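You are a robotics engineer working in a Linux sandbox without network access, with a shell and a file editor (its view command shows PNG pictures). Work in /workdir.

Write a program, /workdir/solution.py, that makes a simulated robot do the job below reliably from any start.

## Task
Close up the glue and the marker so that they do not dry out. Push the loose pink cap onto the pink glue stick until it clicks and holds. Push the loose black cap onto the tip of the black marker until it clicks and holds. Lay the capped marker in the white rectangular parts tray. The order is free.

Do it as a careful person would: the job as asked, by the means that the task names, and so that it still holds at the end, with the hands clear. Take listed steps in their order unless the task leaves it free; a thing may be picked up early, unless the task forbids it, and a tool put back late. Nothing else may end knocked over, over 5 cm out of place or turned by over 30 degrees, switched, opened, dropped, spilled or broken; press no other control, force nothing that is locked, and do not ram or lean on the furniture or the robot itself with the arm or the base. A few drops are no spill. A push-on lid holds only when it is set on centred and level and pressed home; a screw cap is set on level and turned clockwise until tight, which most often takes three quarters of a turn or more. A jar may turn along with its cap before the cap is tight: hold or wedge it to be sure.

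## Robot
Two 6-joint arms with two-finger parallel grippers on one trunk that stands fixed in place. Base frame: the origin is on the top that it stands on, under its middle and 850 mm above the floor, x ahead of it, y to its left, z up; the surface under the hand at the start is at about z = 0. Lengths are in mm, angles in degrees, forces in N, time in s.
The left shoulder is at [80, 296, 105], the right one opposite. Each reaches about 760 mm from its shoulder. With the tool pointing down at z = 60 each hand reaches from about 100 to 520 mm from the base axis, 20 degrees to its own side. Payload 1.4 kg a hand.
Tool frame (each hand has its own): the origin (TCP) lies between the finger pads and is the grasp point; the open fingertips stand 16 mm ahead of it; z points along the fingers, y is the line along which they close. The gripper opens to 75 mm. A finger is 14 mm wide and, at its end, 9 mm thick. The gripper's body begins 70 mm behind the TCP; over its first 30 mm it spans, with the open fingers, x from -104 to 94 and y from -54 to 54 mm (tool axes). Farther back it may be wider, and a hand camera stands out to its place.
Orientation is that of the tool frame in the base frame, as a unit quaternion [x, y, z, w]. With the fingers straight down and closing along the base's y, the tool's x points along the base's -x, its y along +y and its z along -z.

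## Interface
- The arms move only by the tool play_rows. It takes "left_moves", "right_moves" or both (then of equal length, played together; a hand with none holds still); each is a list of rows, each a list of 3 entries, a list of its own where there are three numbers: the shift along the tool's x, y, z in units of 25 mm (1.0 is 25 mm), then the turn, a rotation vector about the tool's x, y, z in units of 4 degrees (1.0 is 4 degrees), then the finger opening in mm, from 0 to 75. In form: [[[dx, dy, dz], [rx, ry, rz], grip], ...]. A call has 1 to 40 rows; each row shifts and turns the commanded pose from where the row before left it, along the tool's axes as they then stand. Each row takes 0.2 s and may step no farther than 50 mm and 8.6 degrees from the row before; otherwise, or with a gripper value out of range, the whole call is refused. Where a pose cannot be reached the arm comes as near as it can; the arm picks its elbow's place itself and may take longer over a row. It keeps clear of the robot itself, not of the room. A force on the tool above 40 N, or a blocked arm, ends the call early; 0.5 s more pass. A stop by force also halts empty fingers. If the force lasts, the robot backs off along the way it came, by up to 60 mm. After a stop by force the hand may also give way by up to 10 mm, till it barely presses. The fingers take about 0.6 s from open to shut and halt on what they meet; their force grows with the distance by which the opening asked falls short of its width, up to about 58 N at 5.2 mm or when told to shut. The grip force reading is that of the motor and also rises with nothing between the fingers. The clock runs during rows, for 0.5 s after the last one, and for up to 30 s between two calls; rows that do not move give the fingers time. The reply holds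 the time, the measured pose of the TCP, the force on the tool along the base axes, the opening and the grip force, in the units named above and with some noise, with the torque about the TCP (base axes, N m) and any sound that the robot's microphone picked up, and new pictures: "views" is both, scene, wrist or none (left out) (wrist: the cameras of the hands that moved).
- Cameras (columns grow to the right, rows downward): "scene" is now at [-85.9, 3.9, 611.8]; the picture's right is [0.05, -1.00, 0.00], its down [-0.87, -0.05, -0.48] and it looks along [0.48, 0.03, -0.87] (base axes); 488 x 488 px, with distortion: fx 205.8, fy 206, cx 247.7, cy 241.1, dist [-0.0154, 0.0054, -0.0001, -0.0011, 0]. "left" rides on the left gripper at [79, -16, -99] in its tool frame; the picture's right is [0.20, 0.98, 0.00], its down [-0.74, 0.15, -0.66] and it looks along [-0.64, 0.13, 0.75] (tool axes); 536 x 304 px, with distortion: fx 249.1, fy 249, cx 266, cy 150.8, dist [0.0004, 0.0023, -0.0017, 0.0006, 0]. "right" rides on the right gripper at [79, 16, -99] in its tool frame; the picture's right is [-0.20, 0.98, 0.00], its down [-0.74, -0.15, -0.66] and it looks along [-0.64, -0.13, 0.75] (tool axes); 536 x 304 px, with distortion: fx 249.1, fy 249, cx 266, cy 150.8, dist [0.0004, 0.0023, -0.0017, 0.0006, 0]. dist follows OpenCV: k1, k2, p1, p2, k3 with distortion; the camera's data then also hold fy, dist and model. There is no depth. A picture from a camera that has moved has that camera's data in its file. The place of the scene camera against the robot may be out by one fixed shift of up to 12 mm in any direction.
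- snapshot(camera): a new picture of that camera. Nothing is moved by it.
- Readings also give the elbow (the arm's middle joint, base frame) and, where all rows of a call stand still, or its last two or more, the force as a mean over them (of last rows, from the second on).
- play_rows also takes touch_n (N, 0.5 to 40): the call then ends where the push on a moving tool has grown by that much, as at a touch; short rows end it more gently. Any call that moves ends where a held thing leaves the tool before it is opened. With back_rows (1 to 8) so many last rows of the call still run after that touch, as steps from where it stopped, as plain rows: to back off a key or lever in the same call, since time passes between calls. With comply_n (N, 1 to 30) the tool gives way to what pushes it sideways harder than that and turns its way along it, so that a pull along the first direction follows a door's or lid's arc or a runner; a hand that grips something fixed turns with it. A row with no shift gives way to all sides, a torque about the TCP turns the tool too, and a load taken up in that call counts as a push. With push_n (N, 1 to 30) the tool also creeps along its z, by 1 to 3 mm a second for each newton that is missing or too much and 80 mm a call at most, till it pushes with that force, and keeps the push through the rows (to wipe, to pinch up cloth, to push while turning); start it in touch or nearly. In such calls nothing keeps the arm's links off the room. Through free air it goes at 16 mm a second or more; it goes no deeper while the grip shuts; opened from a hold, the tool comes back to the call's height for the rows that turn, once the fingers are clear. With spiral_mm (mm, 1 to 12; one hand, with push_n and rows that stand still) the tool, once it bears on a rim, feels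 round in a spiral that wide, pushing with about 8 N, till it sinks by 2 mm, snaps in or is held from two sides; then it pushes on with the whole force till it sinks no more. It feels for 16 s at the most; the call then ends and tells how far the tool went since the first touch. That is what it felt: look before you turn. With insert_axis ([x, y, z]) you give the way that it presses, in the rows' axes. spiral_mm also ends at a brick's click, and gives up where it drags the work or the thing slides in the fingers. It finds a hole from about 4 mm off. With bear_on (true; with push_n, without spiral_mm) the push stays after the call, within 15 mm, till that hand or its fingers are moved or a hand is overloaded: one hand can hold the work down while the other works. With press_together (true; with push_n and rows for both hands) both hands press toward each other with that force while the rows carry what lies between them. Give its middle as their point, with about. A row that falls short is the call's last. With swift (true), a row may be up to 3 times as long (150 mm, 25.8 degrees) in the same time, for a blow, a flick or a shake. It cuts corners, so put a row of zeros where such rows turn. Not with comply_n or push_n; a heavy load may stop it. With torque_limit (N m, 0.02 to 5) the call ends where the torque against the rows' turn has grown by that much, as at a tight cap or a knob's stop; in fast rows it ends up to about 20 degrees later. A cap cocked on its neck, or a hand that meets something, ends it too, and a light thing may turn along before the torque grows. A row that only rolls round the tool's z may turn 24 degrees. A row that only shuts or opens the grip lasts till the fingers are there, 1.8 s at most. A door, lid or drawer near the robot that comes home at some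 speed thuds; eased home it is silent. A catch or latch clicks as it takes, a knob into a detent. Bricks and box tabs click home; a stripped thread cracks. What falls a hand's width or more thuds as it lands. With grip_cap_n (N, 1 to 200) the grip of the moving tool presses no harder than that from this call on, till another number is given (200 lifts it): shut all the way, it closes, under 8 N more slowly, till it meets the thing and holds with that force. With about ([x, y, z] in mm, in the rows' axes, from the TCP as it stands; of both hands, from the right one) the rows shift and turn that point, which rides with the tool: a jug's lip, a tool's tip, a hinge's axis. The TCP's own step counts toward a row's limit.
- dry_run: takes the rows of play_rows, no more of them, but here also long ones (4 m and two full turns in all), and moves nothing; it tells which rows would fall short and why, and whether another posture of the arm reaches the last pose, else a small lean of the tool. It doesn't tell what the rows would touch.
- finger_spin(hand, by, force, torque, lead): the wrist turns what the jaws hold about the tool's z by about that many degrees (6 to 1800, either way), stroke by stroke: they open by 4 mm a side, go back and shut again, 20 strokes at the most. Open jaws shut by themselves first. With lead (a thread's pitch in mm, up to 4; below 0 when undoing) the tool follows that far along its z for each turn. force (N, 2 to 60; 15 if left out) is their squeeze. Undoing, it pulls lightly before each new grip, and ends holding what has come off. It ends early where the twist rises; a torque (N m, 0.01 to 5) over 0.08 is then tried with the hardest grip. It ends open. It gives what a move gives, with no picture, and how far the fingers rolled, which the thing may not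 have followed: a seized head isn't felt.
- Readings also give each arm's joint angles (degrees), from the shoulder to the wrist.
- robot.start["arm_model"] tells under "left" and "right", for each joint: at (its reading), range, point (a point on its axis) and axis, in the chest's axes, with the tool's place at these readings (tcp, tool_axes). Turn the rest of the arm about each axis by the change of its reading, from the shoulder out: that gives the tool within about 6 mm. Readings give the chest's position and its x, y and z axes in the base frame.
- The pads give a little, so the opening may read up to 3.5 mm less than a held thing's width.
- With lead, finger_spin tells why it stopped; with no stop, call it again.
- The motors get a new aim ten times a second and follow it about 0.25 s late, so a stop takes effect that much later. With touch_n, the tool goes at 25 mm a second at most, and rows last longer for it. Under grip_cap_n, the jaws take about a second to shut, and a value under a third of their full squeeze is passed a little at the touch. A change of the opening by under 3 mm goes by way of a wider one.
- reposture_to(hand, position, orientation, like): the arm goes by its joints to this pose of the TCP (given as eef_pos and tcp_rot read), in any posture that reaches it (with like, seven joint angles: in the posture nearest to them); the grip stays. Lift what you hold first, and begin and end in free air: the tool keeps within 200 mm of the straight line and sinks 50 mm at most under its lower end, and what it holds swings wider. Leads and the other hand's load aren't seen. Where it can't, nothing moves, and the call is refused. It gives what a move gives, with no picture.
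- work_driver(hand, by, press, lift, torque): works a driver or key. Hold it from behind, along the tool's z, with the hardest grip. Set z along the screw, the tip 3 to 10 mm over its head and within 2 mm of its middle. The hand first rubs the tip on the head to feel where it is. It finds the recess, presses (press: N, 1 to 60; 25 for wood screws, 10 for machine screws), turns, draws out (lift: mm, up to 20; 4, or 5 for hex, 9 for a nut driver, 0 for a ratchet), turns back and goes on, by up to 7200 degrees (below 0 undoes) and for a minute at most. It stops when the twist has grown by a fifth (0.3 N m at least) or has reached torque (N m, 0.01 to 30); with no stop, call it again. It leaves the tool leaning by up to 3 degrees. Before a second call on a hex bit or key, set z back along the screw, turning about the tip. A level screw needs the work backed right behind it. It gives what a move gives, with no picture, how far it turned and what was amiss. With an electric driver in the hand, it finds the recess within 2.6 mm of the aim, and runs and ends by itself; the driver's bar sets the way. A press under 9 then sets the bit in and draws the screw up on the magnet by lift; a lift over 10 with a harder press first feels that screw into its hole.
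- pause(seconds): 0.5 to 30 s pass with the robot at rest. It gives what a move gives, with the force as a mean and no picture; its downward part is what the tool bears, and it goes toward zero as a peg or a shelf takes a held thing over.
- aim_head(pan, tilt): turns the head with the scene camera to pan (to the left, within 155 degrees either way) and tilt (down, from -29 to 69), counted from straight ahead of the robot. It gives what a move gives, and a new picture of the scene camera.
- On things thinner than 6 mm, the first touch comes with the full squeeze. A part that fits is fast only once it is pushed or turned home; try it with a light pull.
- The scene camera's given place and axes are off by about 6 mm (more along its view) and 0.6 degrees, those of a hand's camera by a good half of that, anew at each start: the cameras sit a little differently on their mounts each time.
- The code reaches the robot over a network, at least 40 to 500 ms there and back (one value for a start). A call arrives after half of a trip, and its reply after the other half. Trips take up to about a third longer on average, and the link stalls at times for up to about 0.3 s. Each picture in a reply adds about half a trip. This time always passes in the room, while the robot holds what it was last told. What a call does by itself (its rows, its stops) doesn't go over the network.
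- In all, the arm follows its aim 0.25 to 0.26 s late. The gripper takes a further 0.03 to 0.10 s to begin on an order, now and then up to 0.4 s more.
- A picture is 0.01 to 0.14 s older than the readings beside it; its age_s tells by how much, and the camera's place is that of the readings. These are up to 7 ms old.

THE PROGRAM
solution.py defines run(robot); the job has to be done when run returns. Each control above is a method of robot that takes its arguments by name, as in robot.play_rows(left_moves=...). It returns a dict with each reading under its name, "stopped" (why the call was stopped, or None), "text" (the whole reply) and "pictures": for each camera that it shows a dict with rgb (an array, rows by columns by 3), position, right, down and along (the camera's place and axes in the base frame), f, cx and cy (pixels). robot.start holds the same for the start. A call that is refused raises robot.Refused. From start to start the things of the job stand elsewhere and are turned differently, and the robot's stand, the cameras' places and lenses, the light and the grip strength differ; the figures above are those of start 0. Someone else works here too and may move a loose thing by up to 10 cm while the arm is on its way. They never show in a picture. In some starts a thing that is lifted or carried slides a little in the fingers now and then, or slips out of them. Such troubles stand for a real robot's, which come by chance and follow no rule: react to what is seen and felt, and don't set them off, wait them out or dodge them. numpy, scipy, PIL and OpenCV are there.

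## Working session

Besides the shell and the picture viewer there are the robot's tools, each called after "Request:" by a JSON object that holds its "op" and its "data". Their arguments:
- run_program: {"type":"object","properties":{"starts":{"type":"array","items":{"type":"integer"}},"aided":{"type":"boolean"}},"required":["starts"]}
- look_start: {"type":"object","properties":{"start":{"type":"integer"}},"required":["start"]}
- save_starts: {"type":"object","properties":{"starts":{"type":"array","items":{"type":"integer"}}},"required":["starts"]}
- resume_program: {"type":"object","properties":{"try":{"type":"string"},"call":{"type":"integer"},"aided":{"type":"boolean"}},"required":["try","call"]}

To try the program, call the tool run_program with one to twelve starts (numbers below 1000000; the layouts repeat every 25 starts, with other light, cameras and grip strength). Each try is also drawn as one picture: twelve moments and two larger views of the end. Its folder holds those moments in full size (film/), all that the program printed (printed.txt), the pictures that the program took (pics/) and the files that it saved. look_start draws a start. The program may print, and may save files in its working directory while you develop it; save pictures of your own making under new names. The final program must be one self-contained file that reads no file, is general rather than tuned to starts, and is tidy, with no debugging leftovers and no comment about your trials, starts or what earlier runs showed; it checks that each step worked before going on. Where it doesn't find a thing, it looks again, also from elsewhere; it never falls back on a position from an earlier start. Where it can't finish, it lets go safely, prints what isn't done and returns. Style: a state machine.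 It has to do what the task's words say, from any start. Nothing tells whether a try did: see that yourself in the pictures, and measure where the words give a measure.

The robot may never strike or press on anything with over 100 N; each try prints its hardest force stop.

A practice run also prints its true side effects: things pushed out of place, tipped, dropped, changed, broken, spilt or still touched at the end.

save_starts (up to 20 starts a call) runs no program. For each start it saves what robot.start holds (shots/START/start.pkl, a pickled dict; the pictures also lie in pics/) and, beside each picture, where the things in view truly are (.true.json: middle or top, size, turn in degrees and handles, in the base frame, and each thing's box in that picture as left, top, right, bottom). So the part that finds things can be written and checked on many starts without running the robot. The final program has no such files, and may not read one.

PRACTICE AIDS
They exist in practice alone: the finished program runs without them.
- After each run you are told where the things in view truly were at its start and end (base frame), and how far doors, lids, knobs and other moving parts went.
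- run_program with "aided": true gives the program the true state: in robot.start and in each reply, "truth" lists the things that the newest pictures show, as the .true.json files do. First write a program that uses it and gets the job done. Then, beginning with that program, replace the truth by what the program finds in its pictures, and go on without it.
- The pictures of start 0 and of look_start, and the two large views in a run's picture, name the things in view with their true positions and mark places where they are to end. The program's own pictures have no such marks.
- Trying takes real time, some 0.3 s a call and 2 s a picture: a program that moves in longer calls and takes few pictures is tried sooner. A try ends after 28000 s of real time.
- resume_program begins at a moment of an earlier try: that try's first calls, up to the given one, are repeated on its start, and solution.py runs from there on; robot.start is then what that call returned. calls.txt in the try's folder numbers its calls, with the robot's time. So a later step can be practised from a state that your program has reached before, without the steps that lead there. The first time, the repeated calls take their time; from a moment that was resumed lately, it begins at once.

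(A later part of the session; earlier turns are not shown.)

```bash
cd /workdir; wc -l src/*.py; cat src/00_head.py src/10_geometry.py src/20_shapes.py; cat src/80_job.py
```

```text
    17 src/00_head.py
   109 src/10_geometry.py
   133 src/20_shapes.py
   214 src/30_vision.py
   219 src/35_fit.py
   119 src/40_find.py
   116 src/50_arm.py
   103 src/55_rig.py
   115 src/60_space.py
   301 src/65_plan.py
   397 src/70_skills.py
   230 src/80_job.py
  2073 total
"""Cap the glue stick and the marker, and lay the capped marker in the parts tray.

The head camera finds the things. The hand cameras then measure them against the fingers, by
fitting their outlines, and steer each grasp and each cap. Lengths are in mm, angles in degrees.
"""

import collections
import contextlib
import enum
import itertools
import re

import cv2
import numpy as np
from scipy.spatial import cKDTree
from scipy.spatial.transform import Rotation

# ---------------------------------------------------------------- geometry
# Poses are 4 x 4 matrices. Most helpers also take stacks of poses, vectors or angles.

X, Y, Z = np.eye(3)
HANDS = ("left", "right")
OTHER = {"left": "right", "right": "left"}
SIDE = {"left": 1.0, "right": -1.0}


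def norm(v):
    return np.linalg.norm(v, axis=-1)


def unit(v):
    return v / (norm(v)[..., None] + 1e-12)


def dot(a, b):
    return (a * b).sum(-1)


def times(numbers, v):
    return np.asarray(numbers, float)[..., None] * v


def across(v, axis):
    """The part of v that is square to a unit axis."""
    return v - times(dot(v, axis), axis)


def turn(rotvec):
    """Rotation matrix of a rotation vector in degrees."""
    rotvec = np.radians(np.asarray(rotvec, float))
    if rotvec.ndim == 1:
        return cv2.Rodrigues(rotvec)[0]
    return Rotation.from_rotvec(rotvec).as_matrix()


def about(axis, degrees):
    return turn(times(degrees, axis))


def turn_vector(rot):
    return Rotation.from_matrix(rot).as_rotvec(degrees=True)


def angle_between(a, b):
    return np.degrees(np.arctan2(norm(np.cross(a, b)), dot(a, b)))


def turn_between(a, b):
    """The shortest rotation that takes direction a to direction b."""
    return about(unit(np.cross(a, b)), angle_between(a, b))


def heading(degrees):
    return times(np.cos(np.radians(degrees)), X) + times(np.sin(np.radians(degrees)), Y)


def bearing(v):
    return np.degrees(np.arctan2(v[..., 1], v[..., 0]))


def frame(rot, pos):
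    pose = np.zeros(np.broadcast_shapes(np.shape(rot)[:-2], np.shape(pos)[:-1]) + (4, 4))
    pose[..., :3, :3], pose[..., :3, 3], pose[..., 3, 3] = rot, pos, 1
    return pose


def offset(shift):
    return frame(np.eye(3), shift)


def axis_frame(axis, pos, toward=(0.1, 0.3, 0.9)):
    """A pose whose z is the given axis and whose x leans to the given side."""
    x = unit(across(np.asarray(toward, float), axis))
    return frame(np.stack([x, np.cross(axis, x), axis], -1), pos)


def inverse(pose):
    return np.linalg.inv(pose)


def carry(pose, points):
    """One point, or a list of points, moved by each pose."""
    points = np.asarray(points, float)
    moved = points @ np.swapaxes(pose[..., :3, :3], -1, -2)
    return moved + (pose[..., :3, 3] if points.ndim == 1 else pose[..., None, :3, 3])


def pinned(rot, point, place):
    """The pose with this rotation that brings one of its points to a place."""
    return frame(rot, place - rot @ np.asarray(point, float))


def shifted(pose, shift):
    return offset(shift) @ pose


def swung(pose, rot, pivot):
    """The pose turned by rot about a point."""
    return pinned(rot, pivot, pivot) @ pose


def between(a, b, share):
    rot = turn(share * turn_vector(b[:3, :3] @ a[:3, :3].T))
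    return frame(rot @ a[:3, :3], a[:3, 3] + share * (b[:3, 3] - a[:3, 3]))


# ---------------------------------------------------------------- the things

# How a surface looks: white or grey, dark, pink, or lighter than what lies beside it.
PLAIN, DARK, PINK, LIGHT = range(4)


class Shape:
    """A round solid: a stack of (start, end, radius, look) along its own z.

    A cap's z runs from its mouth to its closed end, a body's from its foot to its tip.
    """

    def __init__(self, name, *sections):
        self.name = name
        self.sections = sections
        self.length = max(s[1] for s in sections)
        self.radius = max(s[2] for s in sections)

    def outline(self, eye, spacing=2.0):
        """Points, tangents, outward directions and looks of the edges seen from eye."""
        reach, facing = np.hypot(*eye[:2]), np.arctan2(eye[1], eye[0])
        parts = []

        def add(angle, radius, height, out, look):
            angle, height = np.broadcast_arrays(angle, height)
            radial = np.column_stack([np.cos(angle), np.sin(angle), 0 * angle])
            points = radial * radius + np.outer(height, Z)
            if out == 0:
                tangent, outward = np.tile(Z, (len(angle), 1)), radial
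            else:
                tangent, outward = np.cross(Z, radial), np.tile(Z * out, (len(angle), 1))
            parts.append((points, tangent, outward, np.full(len(angle), look)))

        for i, (start, end, radius, look) in enumerate(self.sections):
            half = np.arccos(min(radius / reach, 1.0))
            if end - start > 2.5:
                heights = np.linspace(start + 1, end - 1, max(2, int((end - start) / spacing)))
                for sign in (1, -1):
                    add(facing + sign * half, radius, heights, 0, look)
            for height, out in ((start, -1), (end, 1)):
                beside = self.sections[i + out] if 0 <= i + out < len(self.sections) else None
                arc = np.linspace(-0.85, 0.85, int(4 + 2.6 * radius / spacing))
                if beside is None or beside[2] < radius - 0.6:
                    face_seen = (eye[2] - height) * out > 0
                    if face_seen:
                        add(facing + np.pi + arc * (np.pi - half), radius, height, out, look)
                    if look == PLAIN or not face_seen:
                        add(facing + arc * half, radius, height, out, look)
                elif look != PLAIN and beside[3] != look:
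                    add(facing + arc * half, radius, height, out, look)
        return [np.concatenate(column) for column in zip(*parts)]

    def hides(self, eye, points, grow=0.0):
        """Which of the points the solid hides from eye."""
        ray = eye - points
        a = (ray[:, :2] ** 2).sum(1) + 1e-9
        b = (ray[:, :2] * points[:, :2]).sum(1)
        rise = np.where(np.abs(ray[:, 2]) < 1e-6, 1e-6, ray[:, 2])
        hidden = np.zeros(len(points), bool)
        for start, end, radius, _ in self.sections:
            gap = b * b - a * ((points[:, :2] ** 2).sum(1) - (radius + grow) ** 2)
            root = np.sqrt(np.maximum(gap, 0))
            low, high = np.sort([(start - grow - points[:, 2]) / rise,
                                 (end + grow - points[:, 2]) / rise], axis=0)
            enter = np.maximum(np.maximum((-b - root) / a, low), 0)
            hidden |= (gap > 0) & (enter < np.minimum((-b + root) / a, high))
        return hidden

    def distance(self, points):
        """How far the points are from the solid."""
        radial = np.hypot(points[..., 0], points[..., 1])
        gaps = []
        for start, end, radius, _ in self.sections:
            a, b = radial - radius, np.abs(points[..., 2] - (start + end) / 2) - (end - start) / 2
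            gaps.append(np.hypot(a.clip(0), b.clip(0)) + np.maximum(a, b).clip(None, 0))
        return np.min(gaps, axis=0)

    def surface(self):
        """A coarse set of points on the solid."""
        return np.array([heading(angle) * radius + height * Z
                         for start, end, radius, _ in self.sections
                         for height in np.linspace(start, end, int((end - start) / 12) + 2)
                         for angle in range(0, 360, 60)])


class Tray:
    """A flat open box, with its x along its length and its origin under its middle."""

    name, length = "tray", 12.0
    OUTER, INNER, FLOOR = np.array([75.0, 55.0]), np.array([71.0, 51.0]), 4.0

    def outline(self, eye):
        """The edges of the rim's top, and of the floor where a wall shows its inner face."""
        parts = []
        for way, sign in itertools.product((0, 1), (1, -1)):
            side, along, half = sign * np.eye(3)[way], np.eye(3)[1 - way], self.INNER[way]
            edges = [(half, self.length, -1), (self.OUTER[way], self.length, 1)]
            if eye @ side < half - 20:
                edges.append((half, self.FLOOR, 1))
            steps = np.arange(10 - self.INNER[1 - way], self.INNER[1 - way] - 9, 5)
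            parts += [(side * reach + along * step + height * Z, along, side * out, LIGHT)
                      for reach, height, out in edges for step in steps]
        return [np.array(column) for column in zip(*parts)]

    def hides(self, _eye, points, _grow=0.0):
        return np.zeros(len(points), bool)

    def distance(self, points):
        beyond = np.abs(points) - (*self.OUTER, self.length)
        return norm(beyond.clip(0)) + beyond.max(-1).clip(None, 0)

    def surface(self):
        return self.outline(Z)[0]

    @classmethod
    def spare(cls, thing):
        """The least gap between the walls and a thing that lies in the tray's frame."""
        along = np.abs(thing.axis[..., :2])
        extent = thing.shape.length / 2 * along + thing.shape.radius * along[..., ::-1]
        return (cls.INNER - np.abs(thing.middle[..., :2]) - extent).min(-1)


GLUE = Shape("glue stick", (0, 13.4, 12.7, DARK), (13.4, 64.8, 12.5, PLAIN), (64.8, 87.6, 8.9, PLAIN))
GLUE_CAP = Shape("pink cap", (0, 37, 12.35, PINK))
CLOSED_GLUE = Shape("capped glue stick", GLUE.sections[0], (13.4, 66.5, 12.5, PLAIN),
                    (66.5, 103.5, 12.35, PINK))
MARKER = Shape("marker", (0, 30.2, 7.7, PLAIN), (30.2, 50.1, 7.8, DARK), (50.1, 93, 7.7, PLAIN),
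               (93, 108.2, 4.1, PLAIN), (108.2, 116.8, 1.8, DARK))
MARKER_CAP = Shape("black cap", (0, 35, 7.6, DARK))
CLOSED_MARKER = Shape("capped marker", *MARKER.sections[:3], (93, 128, 7.6, DARK))
TRAY = Tray()


# ---------------------------------------------------------------- the job

State = enum.Enum("State", "PREPARE SURVEY CHOOSE EXAMINE PICK SET_DOWN MEET SLIDE_ON PRESS "
                           "HAND_OVER LAY RECOVER GIVE_UP DONE")
MOST_RECOVERIES = 24  # for each of the two closures


class Job:
    """The state machine. Each state is the method of its name, which returns the next state."""

    def __init__(self, robot):
        self.skills = Skills(robot)
        self.things, self.planner = self.skills.things, self.skills.planner
        self.closures = [MARKER_CLOSURE, GLUE_CLOSURE]  # those not given up
        self.closed = []  # those that clicked and held
        self.laid = False  # whether a hand's camera saw the marker lie in the tray
        self.examined = {}  # the caps on the table of which it is known how they stand or lie
        self.inspected = False  # whether nothing was handled since the last survey
        self.recoveries = self.attempts = 0  # attempts: at capping, since the last pick
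        self.closure = self.shape = self.hand = self.pose = self.taker = None  # the work in hand

    def run(self):
        state = State.PREPARE
        while state is not State.DONE:
            print(state.name)
            try:
                state = getattr(self, state.name.lower())()
            except (Setback, self.skills.rig.robot.Refused, np.linalg.LinAlgError) as why:
                print(f"{state.name}: {why}")
                self.planner.note_failure()
                state = State.RECOVER
            if state is State.RECOVER:
                self.recoveries += 1
                if self.recoveries > MOST_RECOVERIES:
                    state = State.GIVE_UP
        print("end", "DONE" if len(self.closures) == 2 else "FAILED")

    def prepare(self):
        self.skills.calibrate()
        return State.SURVEY

    def survey(self):
        shapes = [TRAY]
        for closure in (MARKER_CLOSURE, GLUE_CLOSURE):
            shapes += [closure.closed] if closure in self.closed else closure[:2]
        shapes = [s for s in shapes if s not in self.things or not self.things[s].hand]
        self.skills.survey(shapes)
        for cap in (MARKER_CAP, GLUE_CAP):
            known, found = self.examined.pop(cap, None), self.things.get(cap)
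            if known and found and norm(found.middle - known.middle) < 25:
                self.examined[cap] = self.things[cap] = known
            elif found and found.upright and not self.recoveries:
                self.examined[cap] = found
        self.inspected = True
        return State.CHOOSE

    def _spare_in_tray(self):
        pose = inverse(self.things[TRAY].pose) @ self.things[CLOSED_MARKER].pose
        return Tray.spare(Thing(CLOSED_MARKER, pose))

    def _free(self, first="left"):
        return [hand for hand in (first, OTHER[first]) if not self.planner.load(hand)]

    def _tray_hand(self):
        return "left" if self.things[TRAY].middle[1] > 0 else "right"

    def choose(self):
        for self.closure in self.closures:
            shapes = [self.closure.closed] if self.closure in self.closed else self.closure[:2]
            for shape in [*shapes, TRAY][:len(shapes) + (CLOSED_MARKER in shapes)]:
                if shape not in self.things:
                    return self._clear_view(shape)
            if self.closure not in self.closed:
                return self._gather()
            thing = self.things[self.closure.closed]
            if thing.hand:
                self.hand, self.taker = thing.hand, None
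                return State.LAY if thing.shape is CLOSED_MARKER else State.SET_DOWN
            if thing.shape is CLOSED_MARKER and self._spare_in_tray() < (-12 if self.laid else -2):
                self.laid = False
                return self._fetch([thing], self._free(self._tray_hand()))
            if thing.shape is CLOSED_GLUE and not thing.upright:
                return self._fetch([thing], self._free())
        return State.DONE if self.inspected else State.RECOVER

    def _clear_view(self, shape):
        """With a thing not found, empty the hands, so that both can go out of the way."""
        for hand in HANDS:
            if self.planner.load(hand):
                self.hand = self.taker = hand
                return State.SET_DOWN
        self.recoveries += 3
        raise Setback(f"the {shape.name} is nowhere to be seen")

    def _gather(self):
        """Get the cap in hand, and its body too, unless that is a glue stick that stands."""
        body, cap = self.things[self.closure.body], self.things[self.closure.cap]
        if not cap.hand and cap.shape not in self.examined:
            return State.EXAMINE
        if not cap.hand and not cap.upright:
            return self._fetch([cap], self._free("right"))
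        if cap.hand and misgrip(cap) > 6:
            self.hand = self.taker = cap.hand
            return State.SET_DOWN
        if body.shape is GLUE and body.upright and not body.hand:
            if cap.hand:
                return State.MEET
            hands = list(filter(self.planner.reaches_stick, self._free("right")))
            print("  reach", hands)
            return self._fetch([cap], hands) if hands else self._relocate(body, "right")
        parts = [thing for thing in (body, cap) if not thing.hand]
        return self._fetch(parts, self._free()) if parts else State.MEET

    def _fetch(self, things, hands):
        """Share the things out among these hands. One that is awkward is first set elsewhere."""
        options = []
        for order in itertools.permutations(hands, len(things)):
            options.append([(self.planner.grasp(thing, hand), thing, hand)
                            for thing, hand in zip(things, order)])
            print("  plan", [(round(float(p.margin), 2), t.shape.name, h) for p, t, h in options[-1]])
            if min(plan.margin for plan, _, _ in options[-1]) > ENOUGH:
                return self._begin_pick(*options[-1][0])
        _, thing, taker = min(options[0], key=lambda entry: entry[0].margin)
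        return self._relocate(thing, taker, [e for option in options for e in option if e[1] is not thing])

    def _relocate(self, thing, taker, others=()):
        """Take up a thing anyhow, to set it down for the taker. Failing that, clear the way."""
        free = self._free()
        plan, hand = max(((self.planner.grasp(thing, hand, usable=False), hand) for hand in free),
                         key=lambda entry: entry[0].margin)
        print("  anyhow", round(float(plan.margin), 2), thing.shape.name, hand)
        others = [entry for entry in others if entry[0].margin > ENOUGH]
        if plan.margin > ENOUGH or (plan.margin > 0 and not others):
            return self._begin_pick(plan, thing, hand, taker)
        if others:
            return self._begin_pick(*others[0])
        if len(free) == 1:
            self.hand = self.taker = OTHER[free[0]]
            return State.SET_DOWN
        raise Setback(f"no hand can grasp the {thing.shape.name}")

    def _begin_pick(self, plan, thing, hand, taker=None):
        self.pose, self.shape, self.hand, self.taker = plan.pose, thing.shape, hand, taker
        return State.PICK

    def examine(self):
        self.skills.examine(self.closure.cap)
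        self.examined[self.closure.cap] = self.things[self.closure.cap]
        return State.CHOOSE

    def pick(self):
        self.inspected, self.attempts = False, 0
        self.examined.pop(self.shape, None)
        self.skills.pick(self.shape, self.hand, self.pose)
        return State.SET_DOWN if self.taker else State.CHOOSE

    def set_down(self):
        load = self.planner.load(self.hand)
        plan = self.planner.setting(self.hand, self.taker)
        print("  plan", round(plan.margin, 2), plan.pose[:3, 3].round())
        if plan.margin < 0:
            raise Setback(f"there is no place for the {load.shape.name}")
        self.skills.set_down(self.hand, plan.pose)
        return State.RECOVER

    def meet(self):
        """With no room to meet, or after two attempts, a load is set down to be taken anew."""
        cap, body = self.things[self.closure.cap], self.things[self.closure.body]
        self.inspected, self.attempts = False, self.attempts + 1
        plan = self.planner.meeting(self.closure)
        print("  plan", round(plan.margin, 2), [p[:3, 3].round() for p in plan.pose.values()], [round(float(slant(t, np.eye(4)))) for t in (cap, body) if t.hand])
        if plan.margin > ENOUGH and self.attempts <= 2:
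            self.skills.meet(self.closure, plan.pose)
            return State.SLIDE_ON
        awkward = body.hand and misgrip(body) > (0 if plan.margin > ENOUGH else misgrip(cap))
        self.hand = self.taker = (body if awkward else cap).hand
        return State.SET_DOWN

    def slide_on(self):
        self.skills.slide_on(self.closure)
        return State.PRESS

    def press(self):
        self.skills.press_home(self.closure)
        return State.HAND_OVER

    def hand_over(self):
        self.closed.append(self.closure)
        self.skills.hand_over(self.closure)
        return State.CHOOSE

    def lay(self):
        self.inspected = False
        self.taker = self._tray_hand()
        plan = self.planner.laying(self.hand)
        print("  plan", round(plan.margin, 2), plan.pose[:3, 3].round())
        if plan.margin < ENOUGH:
            return State.SET_DOWN
        self.skills.lay_in_tray(self.hand, plan.pose)
        self.laid = self._spare_in_tray() > -2
        print("  spare", round(float(self._spare_in_tray()), 1))
        return State.CHOOSE

    def recover(self):
        for hand in sorted(HANDS, key=lambda hand: hand not in self.skills.ways_out):
            self.skills.check_load(hand)
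            if not self.planner.load(hand):
                self.skills.rig.grip[hand] = max(self.skills.rig.grip[hand], 40)
            self.skills.park(hand)
        return State.SURVEY if all(m is not None for m in self.skills.rig.mounts.values()) else State.PREPARE

    def give_up(self):
        """Set down what the hands hold, say what is left undone and go on to the rest."""
        closure = self.closure if self.closure in self.closures else self.closures[0]
        self.closures.remove(closure)
        self.recoveries = 1
        if closure not in self.closed:
            print(f"Not done: the {closure.cap.name} is not on the {closure.body.name}.")
        if closure is MARKER_CLOSURE:
            print("Not done: the capped marker was not seen to lie in the tray.")
        elif closure in self.closed:
            print("Not done: the capped glue stick was not seen to stand on the table.")
        for hand in HANDS:
            with contextlib.suppress(Setback, self.skills.rig.robot.Refused):
                self.skills.empty(hand)
        return State.SURVEY if self.closures else State.DONE


def run(robot):
    Job(robot).run()
```

```bash
cd /workdir; cat src/70_skills.py
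```

```text
# ---------------------------------------------------------------- skills

OVER_BARE_TABLE = {hand: frame(attitude(-55 * SIDE[hand], 8), (276, 221 * SIDE[hand], 160))
                   for hand in HANDS}
ASIDE = {hand: frame(attitude(70 * SIDE[hand], 40), (130, 500 * SIDE[hand], 240)) for hand in HANDS}
PEERING = {hand: frame(attitude(-40 * SIDE[hand], 18), (230, 160 * SIDE[hand], 195)) for hand in HANDS}

# The cameras that search the table, in turn, and where the hands go for it.
LOOKOUTS = ((["scene"], {}), (["scene"], PARK), (["scene"], ASIDE), (["scene", *HANDS], PEERING))
SURE = 0.6  # the merit of a find that ends the search
HOLLOW = {MARKER_CAP: 1.6, GLUE_CAP: 1.1}  # the hollowness between a closed and an open end


class Skills:
    """What the hands can do with the things. Each skill checks itself and raises Setback."""

    def __init__(self, robot):
        self.rig = Rig(robot)
        self.things = {}
        self.planner = Planner(self.rig, self.things, Clutter())
        self.ways_out = {}  # for a hand at work, the pose to which it can back off
        self.misses = []  # look-alikes, and finds that a hand's camera did not bear out
        self.last_places = {}  # where each thing was last seen from close by, or held

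    # -- seeing

    def calibrate(self):
        """Find each hand camera's place on its tool from pictures of its fingers."""
        rig = self.rig
        rig.play({hand: line(rig.command[hand], OVER_BARE_TABLE[hand]) for hand in HANDS})
        wide = {hand: rig.view(hand) for hand in HANDS}
        rig.grip.update(dict.fromkeys(HANDS, 25.0))
        rig.play({hand: [rig.command[hand]] for hand in HANDS})
        for hand in HANDS:
            rig.mounts[hand], support = calibrate_mount([wide[hand], rig.view(hand)])
            print("mount", hand, round(support, 2))
        rig.grip.update(dict.fromkeys(HANDS, 75.0))
        rig.play({hand: line(rig.command[hand], PARK[hand]) for hand in HANDS})

    def _sight(self, camera):
        view = self.rig.view(camera)
        hidden = view.covered(STAND, 18)
        for hand in HANDS:
            spine, points = self.planner.arm(hand, self.rig.tool(hand))
            if hand != camera:
                hidden |= view.covered(spine, LINK + 15)
            hidden |= view.covered(points, 8 if hand == camera else 14)
        return Sight(view, hidden)

    def _candidates(self, sight, shape):
        """Rated places of a thing in a picture. It may also still be where it is hidden now."""
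        known, found = self.things.get(shape), []
        if known and sight.shows(sight.view.project(known.surface())).mean() < 0.7:
            found.append((SURE + 0.1, known))
        for merit, thing in sight.find(shape):
            if merit > 0.15:
                merit += 0.15 * (thing.upright != (shape in (MARKER, CLOSED_MARKER)))
                merit += 0.1 * bool(known and known.matches(thing))
                merit -= 0.15 * sum(map(thing.matches, self.misses))
                strayed = norm(thing.middle - self.last_places.get(shape, thing.middle))
                found.append((merit - np.interp(strayed, (200, 550), (0, 0.35)), thing))
        return found

    def _settle(self, candidates, shapes):
        """Give each shape its likeliest place that no other has. Returns their merits."""
        merits = {}
        for shape in shapes:
            self.things.pop(shape, None)
        for merit, thing in sorted(candidates, key=lambda entry: -entry[0]):
            if merit > 0.35 and thing.shape not in self.things and not self._taken(thing):
                self.things[thing.shape], merits[thing.shape] = thing, merit
        return merits

    def _taken(self, thing):
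        return any(other.distance(thing.surface()).min() < -1 or other.distance(thing.middle) < 8
                   for other in self.things.values()
                   if not other.hand and TRAY not in (other.shape, thing.shape))

    def survey(self, shapes):
        """Find things from the head. While one is in doubt, move the arms and look again."""
        candidates = []
        for cameras, poses in LOOKOUTS:
            for hand, pose in poses.items():
                if poses is PEERING or not self.planner.load(hand):
                    self.travel(hand, pose)
            for camera in cameras:
                sight = self._sight(camera)
                candidates += [entry for shape in shapes for entry in self._candidates(sight, shape)]
                merits = self._settle(candidates, shapes)
                print("  found", camera, [(t.shape.name, round(float(merits[s]), 2), t.middle.round().tolist(), t.axis.round(1).tolist()) for s, t in self.things.items() if s in merits])
                unsure = [shape for shape in shapes if merits.get(shape, 0) < SURE]
                if camera == "scene":
                    self.planner.clutter.update(sight, [t for t in self.things.values() if not t.hand])
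            if not unsure:
                break
        if not self.misses and not unsure:
            self.misses += 3 * [thing for merit, thing in candidates
                                if thing.shape is not TRAY and not self._taken(thing)]

    def measure(self, hands, shapes, doubt):
        """Fit things to new pictures of these hands' cameras."""
        things = [self.things[shape] for shape in shapes]
        others = [thing for thing in self.things.values() if not thing.hand and thing not in things]
        fit = best_fit(list(map(self.rig.view, hands)), things, doubt, self.rig.errors, others)
        for i, thing in enumerate(things):
            if not any(fit.sees(hand, i) for hand in hands):
                if not thing.hand:
                    self.misses.append(self.things.pop(thing.shape))
                raise Setback(f"the {thing.shape.name} is not where it was expected")
        self.rig.errors.update(fit.errors)
        self.things.update(zip(shapes, fit.things))
        self.last_places.update((thing.shape, thing.middle) for thing in fit.placed)
        return fit

    # -- moving

    def check_load(self, hand):
        load = self.planner.load(hand)
        if load:
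            self.last_places[load.shape] = self.rig.tool(hand)[:3, 3] * (1, 1, 0)
            if abs(self.rig.opening(hand) - 2 * load.shape.radius) > 5:
                del self.things[load.shape]
                raise Setback(f"the {load.shape.name} is not in the {hand} hand")

    def travel(self, hand, goal):
        if np.allclose(self.rig.command[hand], goal):
            return
        route = self.planner.route(hand, goal)
        if route is None:
            raise Setback(f"the {hand} hand has no free way")
        self.rig.errors[hand] = np.zeros(6)
        self.rig.move(hand, *route)
        self.check_load(hand)

    def back_off(self, hand):
        if hand in self.ways_out:
            self.rig.move(hand, *self.ways_out.pop(hand), step=20)

    def park(self, hand):
        self.back_off(hand)
        self.travel(hand, self.planner.rest(hand))

    def approach(self, hand, pose, shapes):
        """Bring the tool by sight to a pose that was planned for the first of these things."""
        rig, shape = self.rig, shapes[0]
        relative = inverse(self.things[shape].pose) @ pose
        self.park(OTHER[hand])
        self.travel(hand, pose @ LOOK)
        self.measure([hand], shapes, 30)
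        self.ways_out[hand] = [rig.command[hand]]
        rig.steer(hand, self.things[shape].pose @ relative @ NEAR, within=2, step=25)
        self.measure([hand], shapes, 7)
        self.ways_out[hand].insert(0, rig.command[hand])
        rig.steer(hand, self.things[shape].pose @ relative)
        return relative

    def _watch(self, point, outward, reach):
        """Bring an empty hand's camera to face a point. Returns that hand, or None."""
        free = [hand for hand in HANDS if not self.planner.load(hand)]
        plans = {hand: self.planner.viewing(hand, point, outward, reach) for hand in free}
        hand = max(plans, key=lambda hand: plans[hand].margin)
        if plans[hand].margin < ENOUGH:
            return None
        self.rig.grip[hand] = 75.0
        self.park(OTHER[hand])
        self.back_off(hand)
        self.travel(hand, plans[hand].pose @ BACK)
        self.ways_out[hand] = [self.rig.command[hand]]
        return hand

    def examine(self, shape):
        """See from close by how a cap stands or lies, and which of its ends is open."""
        place = self.things[shape].middle * (1, 1, 0)
        hand = self._watch(place, Z, 185)
        if not hand:
            self.misses.append(self.things.pop(shape))
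            raise Setback(f"the {shape.name} cannot be seen from close by")
        self.things[shape] = find_posture(self.rig.view(hand), shape, place)
        cap, = self.measure([hand], [shape], 30).things
        hollow = {}
        for height, outward in ((shape.length, cap.axis), (0.0, -cap.axis))[:2 - cap.upright]:
            hand = self._watch(cap.point(height), outward, 175)
            if hand:
                self.measure([hand], [shape], 30)
                self.rig.steer(hand, self.rig.command[hand] @ inverse(BACK), within=3, step=25)
                hollow[height] = self.measure([hand], [shape], 8).hollowness(height)
                print("  hollow", len(FITS) - 1, height, round(hollow[height] or 0, 2))
        if not any(hollow.values()):
            raise Setback(f"no end of the {shape.name} can be seen")
        if (hollow.get(shape.length) or HOLLOW[shape]) > (hollow.get(0.0) or HOLLOW[shape]):
            self.things[shape] = self.things[shape].flipped()

    def pick(self, shape, hand, pose):
        rig = self.rig
        rig.grip[hand] = 2 * shape.radius + SLACK
        relative = self.approach(hand, shifted(pose, 4 * Z), [shape])
        for _ in range(3):
            thing, = self.measure([hand], [shape], 4).placed
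            if norm((thing.pose @ relative - rig.true_tool(hand))[:3, 3]) < 2.5:
                break
            rig.steer(hand, thing.pose @ relative)
        rig.lower(hand, 4)
        held = Thing(shape, inverse(rig.true_tool(hand)) @ thing.pose)
        rig.set_grip(hand, 0)
        pose = axis_frame(unit(across(held.axis, Y)), across(held.point(0), Y), -Z)
        self.things[shape] = Thing(shape, pose, hand)
        self.check_load(hand)
        self.back_off(hand)
        self.check_load(hand)
        self.measure([hand], [shape], 6)

    def let_go(self, hand, slack=SLACK):
        """Open the fingers on a load that rests on something, and back off."""
        load = self.planner.load(hand)
        self.things[load.shape] = Thing(load.shape, self.rig.true_tool(hand) @ load.pose)
        self.rig.set_grip(hand, 2 * load.shape.radius + slack)
        self.back_off(hand)

    def lay_in_tray(self, hand, pose):
        self.approach(hand, shifted(pose, 4 * Z), [TRAY, CLOSED_MARKER])
        self.rig.lower(hand, 4)
        self.let_go(hand, SLACK / 2)
        marker = self.things[CLOSED_MARKER]
        middle = marker.middle * (1, 1, 0) + (Tray.FLOOR + marker.shape.radius) * Z
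        self.things[CLOSED_MARKER] = lying(CLOSED_MARKER, middle, bearing(marker.axis))
        self.rig.set_grip(hand, 75)
        self.measure([hand], [CLOSED_MARKER, TRAY], 15)

    def set_down(self, hand, pose):
        """Lower the load to the table at a tool pose, and let go."""
        self.park(OTHER[hand])
        self.travel(hand, pose @ NEAR)
        self.ways_out[hand] = [pose @ NEAR, pose @ LOOK]
        self.rig.steer(hand, shifted(pose, 12 * Z), within=2)
        self.rig.lower(hand, 36)
        self.let_go(hand)

    def empty(self, hand):
        """Set down the hand's load, if it has one, and park it."""
        self.back_off(hand)
        if self.planner.load(hand):
            self.set_down(hand, self.planner.setting(hand).pose)
        self.park(hand)

    # -- capping

    def _cap_pose(self, closure, height):
        """The tool pose at which the cap is in line with its body, its mouth at this height."""
        cap, body = (self.placed(shape) for shape in closure[:2])
        tool = self.rig.true_tool(self.things[closure.cap].hand)
        return shifted(swung(tool, turn_between(cap.axis, body.axis), cap.point(0)),
                       body.point(height) - cap.point(0))

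    def placed(self, shape):
        thing = self.things[shape]
        return Thing(shape, self.rig.true_tool(thing.hand) @ thing.pose) if thing.hand else thing

    def _mouth(self, closure):
        """The height of the cap's mouth along its body, its shift off the axis and its tilt."""
        cap, body = (self.placed(shape) for shape in closure[:2])
        shift = cap.point(0) - body.point(0)
        return shift @ body.axis, across(shift, body.axis), angle_between(cap.axis, body.axis)

    def _gauge(self, closure, doubt=4):
        """Measure cap and body with both cameras. Returns how many of these four views are good."""
        for hand in HANDS:
            self.check_load(hand)
        fit = self.measure(HANDS, closure[:2], doubt)
        m = self._mouth(closure); print("  mouth", np.round([m[0], norm(m[1]), m[2]], 1))
        return sum(fit.sees(hand, i) for hand in HANDS for i in (0, 1))

    def _gauged_mouth(self, closure):
        if self._gauge(closure) < 4 and self._gauge(closure, 12) < 3:
            raise Setback(f"the {closure.cap.name} is not seen from both sides")
        return self._mouth(closure)

    def meet(self, closure, poses):
        """Bring the hands to their poses, and the cap nearer till both cameras see both things."""
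        rig, hand, tip = self.rig, self.things[closure.cap].hand, closure.body.length
        if not self.things[closure.body].hand:
            rig.grip[OTHER[hand]] = 75.0
        self.park("left")
        for side in ("right", "left"):
            self.travel(side, poses[side])
        self.ways_out[hand], doubt = [poses[hand]], 45
        for gap in (26, 16, 13, 10, 8):
            views = self._gauge(closure, doubt)
            if views == 4:
                return
            if views == 3:
                doubt = 20
            elif doubt > 20:
                rig.errors.update({side: np.zeros(6) for side in HANDS})
            rig.steer(hand, self._cap_pose(closure, tip + gap), step=8)
        raise Setback(f"the {closure.cap.name} is not seen from both sides")

    def _check_room(self, closure):
        """Make sure that the hands will not touch, as they do once a load has slid too far."""
        rig, hand = self.rig, self.things[closure.cap].hand
        poses = {hand: self._cap_pose(closure, closure.seat), OTHER[hand]: rig.true_tool(OTHER[hand])}
        pair = Pair(rig, {side: rig.opening(side) for side in HANDS})
        if pair.clearance({side: pose[None] for side, pose in poses.items()}) < 6:
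            raise Setback("the hands are in each other's way")

    def _line_up(self, closure, aim, play):
        """Steer the cap by sight till it is in line with its body, its mouth at a height."""
        for _ in range(5):
            self._check_room(closure)
            self.rig.steer(self.things[closure.cap].hand, self._cap_pose(closure, aim), 0.7, 6)
            height, off, tilt = self._gauged_mouth(closure)
            if abs(height - aim) < 3 and norm(off) < play and tilt < 3 + play:
                return
        if abs(height - aim) > 4 or norm(off) > 2 * play:
            raise Setback(f"the {closure.cap.name} does not line up")

    def _nudge(self, closure, height, lead):
        hand = self.things[closure.cap].hand
        self.rig.move(hand, self.rig.aimed(hand, shifted(self._cap_pose(closure, height), lead)))

    def _creep(self, closure, aim, lead=0 * Z):
        """Slide the cap, led off the axis by a shift, in short steps to a height or to a jam."""
        asked = self._mouth(closure)[0]
        for _ in range(20):
            height, off, _ = self._mouth(closure)
            print("  creep", round(height, 1), round(norm(off - lead), 1))
            if height < aim + 1 or height > asked + 4.5:
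                break
            step = 0 if norm(off - lead) > closure.play and 1 < height - closure.gate < 3 else 2
            self._nudge(closure, height - step, lead)
            asked -= step
        return self._gauged_mouth(closure)[0]

    def slide_on(self, closure):
        """Bring the cap in line with its body and slide it on, nearly to its seat.

        A cap that catches on the neck's end is drawn back and led the other way next time. On a
        body that is held, and so cannot topple, it is first edged toward the middle.
        """
        hand, tip, past = self.things[closure.cap].hand, closure.body.length, closure.gate - 2.5
        self.ways_out[hand] = [self.rig.aimed(hand, self._cap_pose(closure, tip + STAND_OFF))]
        self.rig.clicked, lead = False, 0 * Z
        self._line_up(closure, tip + 14, 3.0)
        for _ in range(5):
            self._line_up(closure, tip + 6, 1.5)
            if self._creep(closure, closure.gate + 4) > closure.gate + 7.5:
                break
            height = self._creep(closure, closure.gate - 6, lead)
            miss = self._mouth(closure)[1]
            for _ in range(4 * bool(self.things[closure.body].hand)):
                if height > past:
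                    self._nudge(closure, height - 0.5, -0.4 * self._mouth(closure)[1])
                    height = self._gauged_mouth(closure)[0]
            if height <= past:
                self._creep(closure, closure.seat + 4)
                if self.rig.clicked or self._mouth(closure)[2] < 7:
                    return
            lead = (0.5 * lead - 0.7 * miss).clip(-2, 2)
        raise Setback(f"the {closure.cap.name} does not go on")

    def _ease(self, goals, rows=5):
        self.rig.play({hand: [between(self.rig.command[hand], goal, (i + 1) / rows)
                              for i in range(rows)] for hand, goal in goals.items()})

    def press_home(self, closure):
        """Press ever harder till the cap clicks. Then ease off, and see that it stays home."""
        rig, cap, body = self.rig, self.things[closure.cap], self.things[closure.body]
        seated = {cap.hand: rig.aimed(cap.hand, self._cap_pose(closure, closure.seat))}
        pushes = {cap.hand: (cap.point(0), -cap.axis)}
        if body.hand:
            seated[body.hand] = rig.command[body.hand]
            pushes[body.hand] = (body.point(closure.seat), body.axis)

        def push(force):
            self._ease({hand: rig.chains[hand].braced(seated[hand], point, force * way)
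                        for hand, (point, way) in pushes.items()})

        for force in (5, 9, 13, 18, 24):
            if not rig.clicked:
                push(force)
                print("  press", force, rig.clicked, [(rig.tool(h)[:3, 3] - seated[h][:3, 3]).round(1) for h in seated], [rig.reply[h + "_wrist_force"] for h in seated])
        push(1 if rig.clicked else -5)
        height = self._gauged_mouth(closure)[0]
        if height > closure.seat + (4 if rig.clicked else 1.5):
            raise Setback(f"the {closure.cap.name} does not hold")

    def hand_over(self, closure):
        """Leave the capped thing where it stands or in one hand, and back off with the other."""
        cap, body = self.things.pop(closure.cap), self.things.pop(closure.body)
        closed, giver = Thing(closure.closed, body.pose, body.hand), cap.hand
        if body.hand and closure is GLUE_CLOSURE:
            closed, giver = Thing(closure.closed, cap.pose @ offset(-closure.seat * Z), cap.hand), body.hand
        self.things[closure.closed] = closed
        self.ways_out[giver] = [self.rig.command[giver] @ BACK]
        self.rig.set_grip(giver, 2 * closure.body.radius + SLACK)
        self.park(giver)
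```

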